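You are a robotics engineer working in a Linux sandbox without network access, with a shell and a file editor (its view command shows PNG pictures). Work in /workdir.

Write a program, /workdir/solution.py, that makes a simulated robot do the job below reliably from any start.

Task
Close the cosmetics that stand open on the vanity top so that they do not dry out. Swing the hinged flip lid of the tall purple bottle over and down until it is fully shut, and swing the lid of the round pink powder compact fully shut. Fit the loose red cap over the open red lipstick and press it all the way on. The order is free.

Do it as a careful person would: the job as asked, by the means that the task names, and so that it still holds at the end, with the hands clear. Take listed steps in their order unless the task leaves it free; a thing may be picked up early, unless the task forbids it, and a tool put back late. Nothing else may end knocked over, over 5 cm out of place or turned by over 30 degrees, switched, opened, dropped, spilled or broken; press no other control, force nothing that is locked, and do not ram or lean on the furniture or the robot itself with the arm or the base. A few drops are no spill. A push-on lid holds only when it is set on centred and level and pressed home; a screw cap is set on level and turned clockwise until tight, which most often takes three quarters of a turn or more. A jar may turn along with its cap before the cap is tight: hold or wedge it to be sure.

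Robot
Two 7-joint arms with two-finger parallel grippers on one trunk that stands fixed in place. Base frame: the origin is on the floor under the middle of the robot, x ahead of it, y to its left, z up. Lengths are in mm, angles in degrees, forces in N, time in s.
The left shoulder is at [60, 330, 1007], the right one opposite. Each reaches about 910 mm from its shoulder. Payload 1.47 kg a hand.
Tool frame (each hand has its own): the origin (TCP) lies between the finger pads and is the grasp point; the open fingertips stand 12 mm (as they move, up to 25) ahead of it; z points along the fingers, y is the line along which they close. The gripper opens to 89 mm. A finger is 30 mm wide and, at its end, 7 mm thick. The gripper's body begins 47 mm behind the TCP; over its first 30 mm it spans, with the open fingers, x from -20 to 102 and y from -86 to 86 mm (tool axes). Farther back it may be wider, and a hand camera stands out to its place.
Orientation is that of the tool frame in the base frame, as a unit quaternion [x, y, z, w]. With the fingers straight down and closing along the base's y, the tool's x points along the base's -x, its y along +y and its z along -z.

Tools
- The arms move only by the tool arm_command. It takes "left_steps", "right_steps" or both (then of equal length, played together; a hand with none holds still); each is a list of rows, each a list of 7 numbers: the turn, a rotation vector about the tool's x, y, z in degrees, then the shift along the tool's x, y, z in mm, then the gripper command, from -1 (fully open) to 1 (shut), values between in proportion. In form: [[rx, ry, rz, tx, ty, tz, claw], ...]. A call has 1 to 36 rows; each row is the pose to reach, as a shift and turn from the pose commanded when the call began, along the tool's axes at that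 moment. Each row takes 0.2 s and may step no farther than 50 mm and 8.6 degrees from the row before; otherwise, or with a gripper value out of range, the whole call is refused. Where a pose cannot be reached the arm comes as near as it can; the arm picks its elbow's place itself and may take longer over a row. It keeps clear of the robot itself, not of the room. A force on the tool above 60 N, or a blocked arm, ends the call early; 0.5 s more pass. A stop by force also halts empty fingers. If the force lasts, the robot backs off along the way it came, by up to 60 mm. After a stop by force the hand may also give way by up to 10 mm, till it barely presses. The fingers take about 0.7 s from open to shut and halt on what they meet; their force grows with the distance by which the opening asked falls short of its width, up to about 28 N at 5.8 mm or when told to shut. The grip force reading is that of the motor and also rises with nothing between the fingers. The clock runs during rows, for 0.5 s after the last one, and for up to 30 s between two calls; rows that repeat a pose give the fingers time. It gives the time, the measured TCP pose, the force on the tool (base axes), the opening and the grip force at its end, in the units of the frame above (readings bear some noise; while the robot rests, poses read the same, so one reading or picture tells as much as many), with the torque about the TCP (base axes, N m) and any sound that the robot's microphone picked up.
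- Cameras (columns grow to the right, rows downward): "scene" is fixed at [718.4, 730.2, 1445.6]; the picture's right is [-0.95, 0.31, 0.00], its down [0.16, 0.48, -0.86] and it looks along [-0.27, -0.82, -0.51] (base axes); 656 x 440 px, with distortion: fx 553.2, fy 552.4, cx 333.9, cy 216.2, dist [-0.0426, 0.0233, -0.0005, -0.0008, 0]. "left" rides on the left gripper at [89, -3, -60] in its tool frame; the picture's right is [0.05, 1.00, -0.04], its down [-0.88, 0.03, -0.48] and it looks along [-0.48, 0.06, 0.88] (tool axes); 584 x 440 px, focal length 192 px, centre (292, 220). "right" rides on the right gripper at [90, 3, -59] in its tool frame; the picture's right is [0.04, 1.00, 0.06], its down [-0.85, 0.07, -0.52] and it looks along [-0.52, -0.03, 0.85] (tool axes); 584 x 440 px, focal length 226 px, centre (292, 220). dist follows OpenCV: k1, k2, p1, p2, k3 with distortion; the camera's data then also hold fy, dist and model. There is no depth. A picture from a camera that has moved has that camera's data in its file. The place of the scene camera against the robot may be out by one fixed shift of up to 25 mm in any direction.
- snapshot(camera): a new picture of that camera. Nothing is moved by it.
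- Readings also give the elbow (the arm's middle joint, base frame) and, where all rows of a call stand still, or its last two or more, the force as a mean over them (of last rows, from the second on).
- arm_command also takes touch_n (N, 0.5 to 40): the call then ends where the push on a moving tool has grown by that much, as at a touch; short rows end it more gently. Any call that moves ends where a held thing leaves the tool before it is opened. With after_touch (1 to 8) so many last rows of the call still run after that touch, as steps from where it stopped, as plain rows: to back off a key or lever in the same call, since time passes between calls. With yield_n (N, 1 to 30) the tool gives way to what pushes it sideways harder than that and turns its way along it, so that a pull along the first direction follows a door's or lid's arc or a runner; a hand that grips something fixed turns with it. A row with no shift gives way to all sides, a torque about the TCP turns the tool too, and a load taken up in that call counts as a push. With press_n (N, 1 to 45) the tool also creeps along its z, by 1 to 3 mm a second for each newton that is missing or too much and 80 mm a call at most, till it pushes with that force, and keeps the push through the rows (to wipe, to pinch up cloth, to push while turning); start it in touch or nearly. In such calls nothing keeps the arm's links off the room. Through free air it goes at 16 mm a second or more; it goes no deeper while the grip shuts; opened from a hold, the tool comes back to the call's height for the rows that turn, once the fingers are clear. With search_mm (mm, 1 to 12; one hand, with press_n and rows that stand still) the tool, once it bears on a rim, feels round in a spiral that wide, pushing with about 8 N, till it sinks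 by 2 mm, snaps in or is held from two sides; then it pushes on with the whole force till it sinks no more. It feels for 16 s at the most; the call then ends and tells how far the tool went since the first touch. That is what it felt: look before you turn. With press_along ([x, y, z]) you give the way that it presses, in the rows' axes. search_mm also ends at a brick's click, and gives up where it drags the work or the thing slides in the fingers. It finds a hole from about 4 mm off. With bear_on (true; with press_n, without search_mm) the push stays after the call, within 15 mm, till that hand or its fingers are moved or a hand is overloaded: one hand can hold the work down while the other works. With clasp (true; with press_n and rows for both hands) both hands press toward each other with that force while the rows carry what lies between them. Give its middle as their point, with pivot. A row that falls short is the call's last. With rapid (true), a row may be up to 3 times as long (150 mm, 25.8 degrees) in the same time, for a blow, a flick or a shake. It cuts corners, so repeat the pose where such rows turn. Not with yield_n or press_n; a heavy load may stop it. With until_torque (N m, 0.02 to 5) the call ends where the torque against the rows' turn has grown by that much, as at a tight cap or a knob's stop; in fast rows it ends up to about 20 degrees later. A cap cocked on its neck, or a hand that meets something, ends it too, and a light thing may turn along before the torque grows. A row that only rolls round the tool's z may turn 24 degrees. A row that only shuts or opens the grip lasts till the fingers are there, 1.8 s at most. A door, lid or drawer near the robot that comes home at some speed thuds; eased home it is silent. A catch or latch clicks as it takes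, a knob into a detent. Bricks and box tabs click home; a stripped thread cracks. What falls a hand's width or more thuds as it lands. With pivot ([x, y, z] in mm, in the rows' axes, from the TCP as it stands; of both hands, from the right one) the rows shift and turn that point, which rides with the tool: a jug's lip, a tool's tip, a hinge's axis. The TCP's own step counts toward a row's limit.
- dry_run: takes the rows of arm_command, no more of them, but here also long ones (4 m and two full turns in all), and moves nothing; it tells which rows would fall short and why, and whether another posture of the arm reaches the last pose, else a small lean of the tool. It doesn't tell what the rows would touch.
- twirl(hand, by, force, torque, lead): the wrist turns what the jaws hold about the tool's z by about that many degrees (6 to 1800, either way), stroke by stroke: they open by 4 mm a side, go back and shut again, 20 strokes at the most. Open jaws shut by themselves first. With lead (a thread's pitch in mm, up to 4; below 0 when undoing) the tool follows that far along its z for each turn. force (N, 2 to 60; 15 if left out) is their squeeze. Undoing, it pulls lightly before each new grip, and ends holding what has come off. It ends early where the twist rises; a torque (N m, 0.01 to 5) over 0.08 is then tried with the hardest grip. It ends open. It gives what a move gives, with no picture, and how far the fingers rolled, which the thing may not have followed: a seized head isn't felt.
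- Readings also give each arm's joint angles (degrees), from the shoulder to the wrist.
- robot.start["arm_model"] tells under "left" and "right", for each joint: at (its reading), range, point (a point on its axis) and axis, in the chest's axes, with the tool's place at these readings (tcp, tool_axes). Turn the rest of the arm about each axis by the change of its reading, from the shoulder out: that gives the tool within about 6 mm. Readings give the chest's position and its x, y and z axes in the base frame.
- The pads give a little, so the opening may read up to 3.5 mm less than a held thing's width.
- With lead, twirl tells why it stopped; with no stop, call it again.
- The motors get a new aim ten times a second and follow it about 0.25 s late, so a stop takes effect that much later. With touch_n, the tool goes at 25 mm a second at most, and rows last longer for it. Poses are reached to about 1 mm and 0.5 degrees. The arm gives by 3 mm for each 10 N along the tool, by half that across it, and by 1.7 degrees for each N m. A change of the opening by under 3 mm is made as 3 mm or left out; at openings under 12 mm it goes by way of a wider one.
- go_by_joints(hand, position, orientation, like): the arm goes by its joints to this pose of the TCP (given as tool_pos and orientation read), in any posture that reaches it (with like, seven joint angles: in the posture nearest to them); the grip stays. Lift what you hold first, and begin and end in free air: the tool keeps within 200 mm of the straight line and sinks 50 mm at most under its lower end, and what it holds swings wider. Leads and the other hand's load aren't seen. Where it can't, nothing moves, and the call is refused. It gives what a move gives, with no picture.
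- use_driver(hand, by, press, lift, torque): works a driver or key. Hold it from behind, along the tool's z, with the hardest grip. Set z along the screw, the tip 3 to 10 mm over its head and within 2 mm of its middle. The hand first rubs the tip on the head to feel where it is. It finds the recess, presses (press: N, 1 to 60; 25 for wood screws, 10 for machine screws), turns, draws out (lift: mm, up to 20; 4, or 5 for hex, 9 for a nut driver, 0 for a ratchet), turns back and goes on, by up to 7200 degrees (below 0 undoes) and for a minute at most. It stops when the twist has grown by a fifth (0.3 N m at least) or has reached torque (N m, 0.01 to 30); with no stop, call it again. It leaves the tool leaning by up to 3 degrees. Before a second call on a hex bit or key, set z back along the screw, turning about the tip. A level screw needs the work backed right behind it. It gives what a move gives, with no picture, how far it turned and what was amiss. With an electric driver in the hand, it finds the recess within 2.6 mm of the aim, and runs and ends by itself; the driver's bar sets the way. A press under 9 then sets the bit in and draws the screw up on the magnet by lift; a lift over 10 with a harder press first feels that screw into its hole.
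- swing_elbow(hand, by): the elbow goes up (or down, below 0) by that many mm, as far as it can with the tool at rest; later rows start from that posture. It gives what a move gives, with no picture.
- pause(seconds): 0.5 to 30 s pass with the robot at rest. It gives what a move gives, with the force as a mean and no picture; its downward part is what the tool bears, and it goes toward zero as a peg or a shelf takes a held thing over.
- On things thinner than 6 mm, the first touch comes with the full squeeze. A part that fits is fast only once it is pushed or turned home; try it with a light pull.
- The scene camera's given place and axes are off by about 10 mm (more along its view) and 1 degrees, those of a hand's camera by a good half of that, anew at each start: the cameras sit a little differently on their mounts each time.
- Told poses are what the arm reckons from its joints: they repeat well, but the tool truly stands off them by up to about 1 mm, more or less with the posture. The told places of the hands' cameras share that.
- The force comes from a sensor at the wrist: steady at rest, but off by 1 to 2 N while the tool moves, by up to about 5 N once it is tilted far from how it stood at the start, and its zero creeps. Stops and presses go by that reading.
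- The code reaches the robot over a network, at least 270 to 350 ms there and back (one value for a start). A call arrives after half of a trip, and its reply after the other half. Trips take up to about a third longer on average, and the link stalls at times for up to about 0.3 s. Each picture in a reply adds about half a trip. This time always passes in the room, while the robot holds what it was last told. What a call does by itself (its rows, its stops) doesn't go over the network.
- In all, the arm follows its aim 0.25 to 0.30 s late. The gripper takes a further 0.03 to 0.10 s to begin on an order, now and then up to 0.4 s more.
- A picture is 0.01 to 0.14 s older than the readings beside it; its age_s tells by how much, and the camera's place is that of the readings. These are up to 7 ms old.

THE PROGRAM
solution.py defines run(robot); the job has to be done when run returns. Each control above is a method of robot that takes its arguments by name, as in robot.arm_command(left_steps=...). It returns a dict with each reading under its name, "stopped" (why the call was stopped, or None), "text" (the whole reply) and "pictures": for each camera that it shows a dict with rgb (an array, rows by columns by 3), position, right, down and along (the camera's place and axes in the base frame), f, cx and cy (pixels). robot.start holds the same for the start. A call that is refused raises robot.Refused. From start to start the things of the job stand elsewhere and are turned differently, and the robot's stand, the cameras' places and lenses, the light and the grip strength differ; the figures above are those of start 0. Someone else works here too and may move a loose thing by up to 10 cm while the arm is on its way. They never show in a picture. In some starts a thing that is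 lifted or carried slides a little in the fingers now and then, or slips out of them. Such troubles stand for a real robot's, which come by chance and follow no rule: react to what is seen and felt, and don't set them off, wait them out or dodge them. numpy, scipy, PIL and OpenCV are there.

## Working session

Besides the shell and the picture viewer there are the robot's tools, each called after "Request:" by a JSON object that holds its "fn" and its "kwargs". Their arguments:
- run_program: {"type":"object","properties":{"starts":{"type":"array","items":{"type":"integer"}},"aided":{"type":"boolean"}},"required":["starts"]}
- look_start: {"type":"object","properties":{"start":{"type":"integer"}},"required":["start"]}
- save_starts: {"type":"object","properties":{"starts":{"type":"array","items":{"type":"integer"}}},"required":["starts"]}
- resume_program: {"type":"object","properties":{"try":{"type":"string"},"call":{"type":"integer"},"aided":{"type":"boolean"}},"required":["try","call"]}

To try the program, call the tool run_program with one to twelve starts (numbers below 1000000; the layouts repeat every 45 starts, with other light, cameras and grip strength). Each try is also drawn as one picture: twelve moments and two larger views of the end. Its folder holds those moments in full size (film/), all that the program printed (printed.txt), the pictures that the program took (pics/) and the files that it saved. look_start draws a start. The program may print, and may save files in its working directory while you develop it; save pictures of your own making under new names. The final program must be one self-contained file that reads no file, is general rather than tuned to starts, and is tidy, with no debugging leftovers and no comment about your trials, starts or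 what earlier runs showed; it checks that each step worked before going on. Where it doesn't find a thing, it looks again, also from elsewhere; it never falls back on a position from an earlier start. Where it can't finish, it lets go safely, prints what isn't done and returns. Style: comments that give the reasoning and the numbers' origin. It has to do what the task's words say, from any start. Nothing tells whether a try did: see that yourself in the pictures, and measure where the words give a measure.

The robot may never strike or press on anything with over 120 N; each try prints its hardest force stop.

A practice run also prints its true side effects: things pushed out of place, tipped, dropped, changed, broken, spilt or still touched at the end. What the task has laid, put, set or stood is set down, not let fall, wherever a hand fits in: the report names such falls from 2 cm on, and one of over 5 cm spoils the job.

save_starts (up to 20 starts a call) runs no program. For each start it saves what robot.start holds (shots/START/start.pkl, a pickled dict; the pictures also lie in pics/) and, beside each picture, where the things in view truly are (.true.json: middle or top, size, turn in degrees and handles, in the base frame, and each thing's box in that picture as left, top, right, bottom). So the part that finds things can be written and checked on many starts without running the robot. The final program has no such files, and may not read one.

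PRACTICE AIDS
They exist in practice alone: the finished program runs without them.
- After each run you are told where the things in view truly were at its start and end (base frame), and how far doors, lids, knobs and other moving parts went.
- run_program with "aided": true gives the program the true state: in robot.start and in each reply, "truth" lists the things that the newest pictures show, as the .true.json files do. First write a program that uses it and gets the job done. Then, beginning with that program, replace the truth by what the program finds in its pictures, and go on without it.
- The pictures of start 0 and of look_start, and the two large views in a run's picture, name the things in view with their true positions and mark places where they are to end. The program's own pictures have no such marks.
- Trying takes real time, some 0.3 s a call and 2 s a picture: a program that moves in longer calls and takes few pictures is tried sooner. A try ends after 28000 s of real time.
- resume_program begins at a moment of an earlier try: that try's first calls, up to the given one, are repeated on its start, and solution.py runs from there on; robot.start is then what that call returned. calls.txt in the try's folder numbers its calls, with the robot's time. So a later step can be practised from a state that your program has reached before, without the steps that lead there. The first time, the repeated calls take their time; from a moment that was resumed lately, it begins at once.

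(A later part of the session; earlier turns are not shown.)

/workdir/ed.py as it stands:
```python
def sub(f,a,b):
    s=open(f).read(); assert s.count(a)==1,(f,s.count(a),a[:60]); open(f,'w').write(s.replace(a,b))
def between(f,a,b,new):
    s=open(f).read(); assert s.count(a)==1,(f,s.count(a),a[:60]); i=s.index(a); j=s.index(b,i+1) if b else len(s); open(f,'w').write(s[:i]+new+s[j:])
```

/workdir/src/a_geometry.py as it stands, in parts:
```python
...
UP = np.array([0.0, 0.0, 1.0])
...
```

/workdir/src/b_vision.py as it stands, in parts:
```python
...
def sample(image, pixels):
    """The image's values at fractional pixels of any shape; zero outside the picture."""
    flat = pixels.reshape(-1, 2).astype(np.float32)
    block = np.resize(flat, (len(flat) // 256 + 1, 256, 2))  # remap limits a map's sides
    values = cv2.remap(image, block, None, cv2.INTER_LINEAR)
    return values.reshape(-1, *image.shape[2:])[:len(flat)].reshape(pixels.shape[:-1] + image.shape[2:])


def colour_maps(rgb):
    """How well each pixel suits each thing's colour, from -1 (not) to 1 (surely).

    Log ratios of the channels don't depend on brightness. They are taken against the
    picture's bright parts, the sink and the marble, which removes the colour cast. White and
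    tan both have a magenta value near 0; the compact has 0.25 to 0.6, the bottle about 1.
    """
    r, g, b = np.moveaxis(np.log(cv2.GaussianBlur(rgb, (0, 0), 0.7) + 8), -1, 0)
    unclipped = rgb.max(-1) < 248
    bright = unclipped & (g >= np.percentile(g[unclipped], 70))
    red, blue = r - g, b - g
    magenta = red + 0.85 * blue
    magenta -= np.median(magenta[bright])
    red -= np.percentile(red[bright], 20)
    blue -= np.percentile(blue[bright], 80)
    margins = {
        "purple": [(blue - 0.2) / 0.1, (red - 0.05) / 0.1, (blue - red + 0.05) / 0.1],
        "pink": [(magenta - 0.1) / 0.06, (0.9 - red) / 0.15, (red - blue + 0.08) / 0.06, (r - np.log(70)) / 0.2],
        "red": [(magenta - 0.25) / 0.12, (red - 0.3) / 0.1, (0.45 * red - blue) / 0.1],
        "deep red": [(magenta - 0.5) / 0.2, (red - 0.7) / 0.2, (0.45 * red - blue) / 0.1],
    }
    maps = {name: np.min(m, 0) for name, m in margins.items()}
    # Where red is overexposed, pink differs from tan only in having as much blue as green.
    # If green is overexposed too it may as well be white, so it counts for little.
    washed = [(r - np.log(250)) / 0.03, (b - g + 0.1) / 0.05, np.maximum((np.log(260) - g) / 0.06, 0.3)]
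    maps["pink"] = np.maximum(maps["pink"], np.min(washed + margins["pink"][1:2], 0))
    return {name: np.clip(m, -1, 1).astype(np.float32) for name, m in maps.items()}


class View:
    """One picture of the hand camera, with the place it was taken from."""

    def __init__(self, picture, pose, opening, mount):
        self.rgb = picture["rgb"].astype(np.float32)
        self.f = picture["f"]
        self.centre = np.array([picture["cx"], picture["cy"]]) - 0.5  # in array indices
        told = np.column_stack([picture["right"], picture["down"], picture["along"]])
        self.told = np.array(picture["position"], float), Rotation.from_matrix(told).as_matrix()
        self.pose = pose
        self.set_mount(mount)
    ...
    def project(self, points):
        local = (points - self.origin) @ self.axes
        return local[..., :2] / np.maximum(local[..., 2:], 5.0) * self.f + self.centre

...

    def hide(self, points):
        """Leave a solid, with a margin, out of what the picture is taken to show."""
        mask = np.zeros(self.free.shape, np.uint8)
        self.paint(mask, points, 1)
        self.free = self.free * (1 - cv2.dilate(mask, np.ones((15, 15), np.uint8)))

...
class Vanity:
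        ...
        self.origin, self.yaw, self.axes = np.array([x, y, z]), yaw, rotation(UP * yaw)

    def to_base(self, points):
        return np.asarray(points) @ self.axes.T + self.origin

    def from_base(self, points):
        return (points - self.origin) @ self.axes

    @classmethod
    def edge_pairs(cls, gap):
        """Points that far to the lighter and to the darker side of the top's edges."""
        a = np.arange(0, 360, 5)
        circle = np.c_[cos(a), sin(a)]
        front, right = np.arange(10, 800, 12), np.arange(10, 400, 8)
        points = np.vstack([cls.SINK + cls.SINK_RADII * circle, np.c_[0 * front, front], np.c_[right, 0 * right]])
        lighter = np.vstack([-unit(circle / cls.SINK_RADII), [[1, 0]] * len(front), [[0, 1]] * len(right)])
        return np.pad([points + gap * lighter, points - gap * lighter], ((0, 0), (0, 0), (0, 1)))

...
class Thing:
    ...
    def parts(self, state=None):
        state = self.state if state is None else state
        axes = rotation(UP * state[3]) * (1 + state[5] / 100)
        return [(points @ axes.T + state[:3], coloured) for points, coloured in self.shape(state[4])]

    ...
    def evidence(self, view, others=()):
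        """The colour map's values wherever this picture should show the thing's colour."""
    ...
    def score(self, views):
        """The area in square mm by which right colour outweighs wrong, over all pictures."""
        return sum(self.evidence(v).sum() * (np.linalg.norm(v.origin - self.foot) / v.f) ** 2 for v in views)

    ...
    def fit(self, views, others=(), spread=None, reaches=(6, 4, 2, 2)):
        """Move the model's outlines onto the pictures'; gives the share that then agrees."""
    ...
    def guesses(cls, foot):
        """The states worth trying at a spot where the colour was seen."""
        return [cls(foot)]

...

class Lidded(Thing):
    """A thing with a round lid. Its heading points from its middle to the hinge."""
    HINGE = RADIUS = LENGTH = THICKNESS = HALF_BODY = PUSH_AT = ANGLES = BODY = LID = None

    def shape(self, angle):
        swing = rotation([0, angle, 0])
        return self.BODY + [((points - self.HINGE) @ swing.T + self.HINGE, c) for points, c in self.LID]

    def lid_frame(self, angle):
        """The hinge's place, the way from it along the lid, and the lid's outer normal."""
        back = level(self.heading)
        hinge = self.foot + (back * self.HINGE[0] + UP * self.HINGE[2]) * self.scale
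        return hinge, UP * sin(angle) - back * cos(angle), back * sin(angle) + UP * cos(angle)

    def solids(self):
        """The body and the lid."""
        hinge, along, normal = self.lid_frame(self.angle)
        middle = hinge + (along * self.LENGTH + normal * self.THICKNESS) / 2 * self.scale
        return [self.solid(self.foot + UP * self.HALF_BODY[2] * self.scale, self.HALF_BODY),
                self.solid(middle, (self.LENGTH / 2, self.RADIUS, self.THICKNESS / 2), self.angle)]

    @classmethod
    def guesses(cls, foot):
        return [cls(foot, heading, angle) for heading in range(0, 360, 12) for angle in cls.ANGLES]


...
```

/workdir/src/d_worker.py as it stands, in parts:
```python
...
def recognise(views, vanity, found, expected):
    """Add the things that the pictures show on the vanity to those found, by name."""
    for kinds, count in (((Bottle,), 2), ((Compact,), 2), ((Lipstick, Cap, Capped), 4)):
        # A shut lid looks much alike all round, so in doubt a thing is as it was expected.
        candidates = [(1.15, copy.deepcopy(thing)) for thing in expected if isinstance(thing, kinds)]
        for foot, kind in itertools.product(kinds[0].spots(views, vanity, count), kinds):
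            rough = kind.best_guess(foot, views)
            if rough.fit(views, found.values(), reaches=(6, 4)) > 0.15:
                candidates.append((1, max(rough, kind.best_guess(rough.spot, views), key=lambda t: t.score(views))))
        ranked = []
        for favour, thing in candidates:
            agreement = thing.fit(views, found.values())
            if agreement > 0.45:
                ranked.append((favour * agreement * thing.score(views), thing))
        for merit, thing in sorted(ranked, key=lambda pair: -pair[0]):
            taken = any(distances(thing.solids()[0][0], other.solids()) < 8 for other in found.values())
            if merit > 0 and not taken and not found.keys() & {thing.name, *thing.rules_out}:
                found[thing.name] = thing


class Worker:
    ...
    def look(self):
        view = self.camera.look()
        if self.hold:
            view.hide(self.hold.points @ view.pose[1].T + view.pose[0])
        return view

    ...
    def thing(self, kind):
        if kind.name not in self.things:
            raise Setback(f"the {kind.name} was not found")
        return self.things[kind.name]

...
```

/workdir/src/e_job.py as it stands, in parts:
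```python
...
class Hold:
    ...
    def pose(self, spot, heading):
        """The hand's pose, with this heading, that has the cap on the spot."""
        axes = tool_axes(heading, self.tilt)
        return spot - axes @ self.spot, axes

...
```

View /workdir/v/a.png

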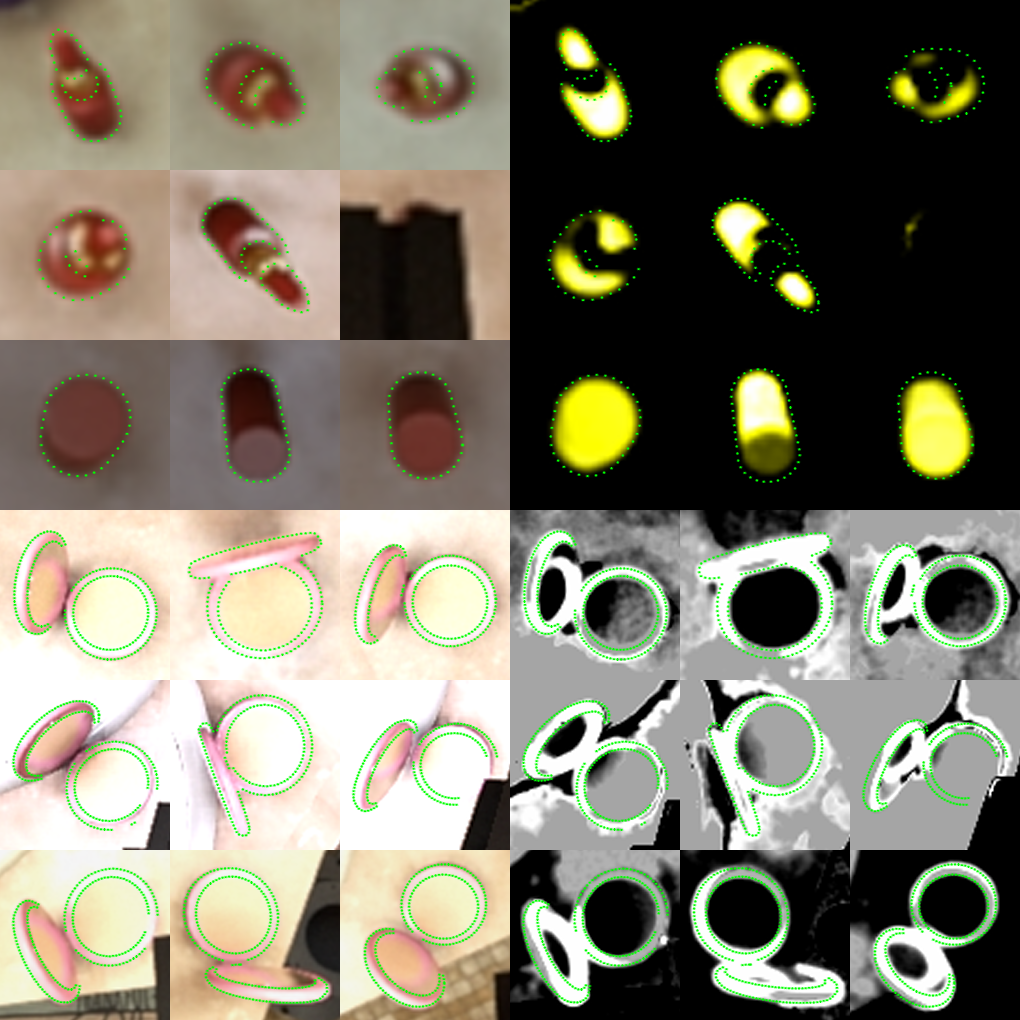

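```bash
cd /workdir && python3 - <<'E'
from ed import *
V='src/b_vision.py';W='src/d_worker.py'
between(V,"    red, blue = r - g, b - g\n","\n\nclass View",'''    red, blue = r - g, b - g
    magenta = red + 0.85 * blue
    magenta -= np.median(magenta[bright])
    bluer = blue - np.median(blue[bright])
    red -= np.percentile(red[bright], 20)
    blue -= np.percentile(blue[bright], 80)

    def all_of(*margins):
        return np.clip(np.min(margins, 0), -1, 1).astype(np.float32)

    pink = all_of((magenta - 0.1) / 0.06, (0.9 - red) / 0.15, (red - blue + 0.08) / 0.06, (r - np.log(70)) / 0.2)
    # Where red is overexposed, pink is merely bluer than tan. If green is overexposed too
    # it may as well be white, so it counts for little.
    washed = all_of((r - np.log(250)) / 0.03, (bluer - 0.1) / 0.05, (0.9 - red) / 0.15,
                    np.maximum((np.log(258) - g) / 0.12, 0.2))
    any_red = all_of((magenta - 0.25) / 0.12, (red - 0.3) / 0.1, (0.45 * red - blue) / 0.1)
    return {"purple": all_of((blue - 0.2) / 0.1, (red - 0.05) / 0.1, (blue - red + 0.05) / 0.1),
            "pink": np.maximum(pink, washed),
            "red": any_red,
            "deep red": all_of(any_red, np.maximum((red - 0.7) / 0.2, 0.4))}  # shaded pink is red too, but pale
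''')
between(V,"    @classmethod\n    def best_guess","class Lidded",'''    def twins(self, views, count):
        """Things of this kind and size on the same spot, in the states that suit the pictures best."""
        twins = self.guesses(self.spot)
        for twin in twins:
            twin.state[5] = self.state[5]
        return sorted(twins, key=lambda twin: -twin.score(views))[:count]

    @classmethod
    def spots(cls, views, vanity, others):
        """The few spots of the top above which the pictures show most of this colour."""
        x, y = np.meshgrid(np.arange(0, vanity.DEPTH - 30, 4), np.arange(0, vanity.WIDTH, 4))
        feet, views = vanity.to_base(np.dstack([x, y, 0 * x])), [copy.copy(view) for view in views]
        for view, other in itertools.product(views, others):
            for points, _ in other.parts():
                view.hide(points, 2)
        votes = cls.votes(lambda height: sum(
            sample(np.maximum(v.colours[cls.search_colour], 0) * v.free, v.project(feet + UP * height)) for v in views))
        out = []
        while len(out) < 4 and votes.max() > 0.07 * len(views):
            out.append(feet.reshape(-1, 3)[votes.argmax()])
            votes[np.linalg.norm(feet - out[-1], axis=2) < 22] = 0
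        return out


''')
sub(V,"def hide(self, points):","def hide(self, points, margin):")
sub(V,"with a margin, out","with a margin in pixels, out")
sub(V,"np.ones((15, 15), np.uint8)","np.ones((2 * margin + 1,) * 2, np.uint8)")
sub(W,"view.pose[1].T + view.pose[0])","view.pose[1].T + view.pose[0], 7)")
sub(V,'''"""The area in square mm by which right colour outweighs wrong, over all pictures."""
        return sum(self.evidence(v).sum() *''','''"""The area in square mm by which right colour outweighs wrong, with an allowance for glints."""
        return sum((self.evidence(v) + 0.25).sum() *''')
between(W,"    for kinds, count in","        ranked = []",'''    for kinds in ((Bottle,), (Compact,), (Lipstick, Cap, Capped)):
        # A shut lid looks much alike all round, so in doubt a thing is as it was expected.
        candidates = [(1.15, copy.deepcopy(thing)) for thing in expected if isinstance(thing, kinds)]
        wanted = [kind for kind in kinds if not found.keys() & {kind.name, *kind.rules_out}]
        for foot, kind in itertools.product(kinds[0].spots(views, vanity, found.values()), wanted):
            rough = kind(foot).twins(views, 1)[0]
            if rough.fit(views, found.values(), reaches=(6, 4)) > 0.25:
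                candidates += [(1, twin) for twin in rough.twins(views, 4)]
''')
sub(W,"if agreement > 0.45:\n                ranked.append((favour * agreement * thing.score(views), thing))","if agreement > 0.42:\n                ranked.append((favour * agreement ** 2 * thing.score(views), thing))")
E
time python3 bench.py raw hot dim warm cool
```

```text
start2 hot first compact err [  0.7   1.5   0.7 -32.2 -24.3  -2.8]; inspect compact q0.51 d[ 0.1 -0.1 -0.3] err [-35.9 -28.1  -1.9]
start2 warm first compact err [  0.9   1.4   0.9 -36.7 -23.3  -3.3]; inspect compact q0.53 d[ 0.2 -0.2 -0.4] err [-32.8 -23.7  -2. ]
raw 0 bad bottle q0.82/0.73 sz-0.2 compact q0.86/0.78 sz-1.2 lipstick q0.87/0.77 sz0.1 cap q1.00/1.00 sz0.1
hot 1 bad bottle q0.83/0.73 sz-0.3 compact q0.77/0.51 sz-1.3 lipstick q0.88/0.76 sz0.1 cap q1.00/0.97 sz0.1
dim 0 bad bottle q0.82/0.73 sz-0.3 compact q0.87/0.78 sz-1.2 lipstick q0.87/0.78 sz0.1 cap q1.00/1.00 sz0.1
warm 1 bad bottle q0.82/0.73 sz-0.3 compact q0.82/0.53 sz-1.3 lipstick q0.87/0.77 sz0.1 cap q1.00/1.00 sz0.1
cool 0 bad bottle q0.82/0.73 sz-0.3 compact q0.86/0.78 sz-1.2 lipstick q0.88/0.78 sz0.1 cap q1.00/1.00 sz0.1
real	3m18.298s
user	6m32.104s
sys	0m0.909s
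```

```bash
cd /workdir && wc -l src/*.py && cat build.sh
```

```text
  132 src/a_geometry.py
  560 src/b_vision.py
  201 src/c_motion.py
  264 src/d_worker.py
  417 src/e_job.py
 1574 total
cd /workdir; cat src/*.py > solution.py; for f in "$@"; do cat dev/$f.py >> solution.py; done; python3 -c "import solution"
```

```bash
cd /workdir && cat src/a_geometry.py
```

```text
"""Close the flip-lid bottle, the powder compact and the lipstick on the vanity top.

The left arm does all the work, since the towel rack bars the right one's way. Its hand
camera finds the vanity and the things on it: simple solid models are fitted to their
outlines in pictures from several sides. Every move is first checked against these models.

Lengths are in mm, angles in degrees and forces in N, in the base frame unless said otherwise.
"""
import collections
import contextlib
import copy
import functools
import itertools

import cv2
import numpy as np
from scipy.optimize import least_squares, minimize
from scipy.spatial.transform import Rotation

UP = np.array([0.0, 0.0, 1.0])


class Setback(Exception):
    """A step did not work out; it may be tried again after a fresh look."""


class Moved(Setback):
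    """A picture does not show a thing where it was."""


# ---------------------------------------------------------------- geometry

def unit(v):
    return v / np.linalg.norm(v, axis=-1, keepdims=True)


def sin(degrees):
    return np.sin(np.radians(degrees))


def cos(degrees):
    return np.cos(np.radians(degrees))


def level(heading):
    """The level unit vector with this heading."""
    return np.array([cos(heading), sin(heading), 0.0])


def heading_of(v):
    return np.degrees(np.arctan2(v[1], v[0]))


def wrap(degrees):
    return (degrees + 180) % 360 - 180


def rotation(vector):
    """The matrix of a rotation vector given in degrees."""
    return cv2.Rodrigues(np.radians(np.asarray(vector, float)))[0]


def turn_between(axes, other):
    """The rotation vector, in the first frame's own axes, that leads to the other frame."""
    return Rotation.from_matrix(axes.T @ other).as_rotvec(degrees=True)


def tool_axes(heading, tilt, roll=0.0):
    """Fingers tilted from straight down toward a heading; without roll the camera is on top."""
    z = level(heading) * sin(tilt) - UP * cos(tilt)
    x = level(heading) * cos(tilt) + UP * sin(tilt)
    return np.column_stack([x, np.cross(z, x), z]) @ rotation(UP * roll)


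def shifted(pose, by):
    """A pose is a pair of a position and a matrix whose columns are the tool's axes."""
    return pose[0] + by, pose[1]


def stacked(poses):
    return np.array([p for p, _ in poses]), np.array([r for _, r in poses])


def subdivide(poses, step, turn):
    """The path after its first pose, in straight steps no longer than step and turn."""
    out = []
    for (p0, r0), (p1, r1) in zip(poses, poses[1:]):
        spin = turn_between(r0, r1)
        n = int(max(np.linalg.norm(p1 - p0) / step, np.linalg.norm(spin) / turn)) + 1
        out += [(p0 + (p1 - p0) * k / n, r0 @ rotation(spin * k / n)) for k in range(1, n + 1)]
    return out


def rings(*profile):
    """Points round the z axis, one circle for each (radius, height)."""
    a = np.arange(0, 360, 10)
    return np.vstack([np.c_[r * cos(a), r * sin(a), np.full(len(a), z)] for r, z in profile])


def corners(*box):
    """The corners of a box given as its x, y and z ranges."""
    return np.array(list(itertools.product(*box)), float)


# ---------------------------------------------------------------- the hand's shape

FULL_OPENING = 89.0
TIP = 24.5  # the fingertips' lead over the TCP when nearly shut


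def hand_boxes(opening):
    """Boxes in tool axes that enclose the hand: the given sizes, the rest read off pictures."""
    half = opening / 2
    # The fingers swing on 55 mm links, so they draw back from 25 to 12 mm as they open.
    tip = np.sqrt(55 ** 2 - (half - 8.5) ** 2) - 30
    one_side = [
        ((-15, 15), (half, half + 7), (tip - 14, tip)),  # fingertip
        ((-15, 15), (half, half + 12), (tip - 38, tip - 14)),  # finger
        ((-15, 15), (half + 2, half + 22), (tip - 54, tip - 38)),  # finger's root
        ((-15, 15), (half + 5, half + 35), (tip - 72, tip - 54)),  # inner link
        ((-9, 9), (35, 62 + 0.54 * half), (-95, tip - 68)),  # outer link
    ]
    other_side = [(x, (-y[1], -y[0]), z) for x, y, z in one_side]
    return one_side + other_side + [
        ((-20, 20), (-50, 50), (-77, -47)),  # body, front
        ((-33, 33), (-50, 50), (-150, -77)),  # body, back
        ((-60, -30), (-20, 20), (-117, -76)),  # box under the body
        ((76, 114), (-19, 19), (-92, -52)),  # camera, with the play of its mount
        ((35, 80), (-6, 6), (-115, -75)),  # camera's bracket
    ]
```

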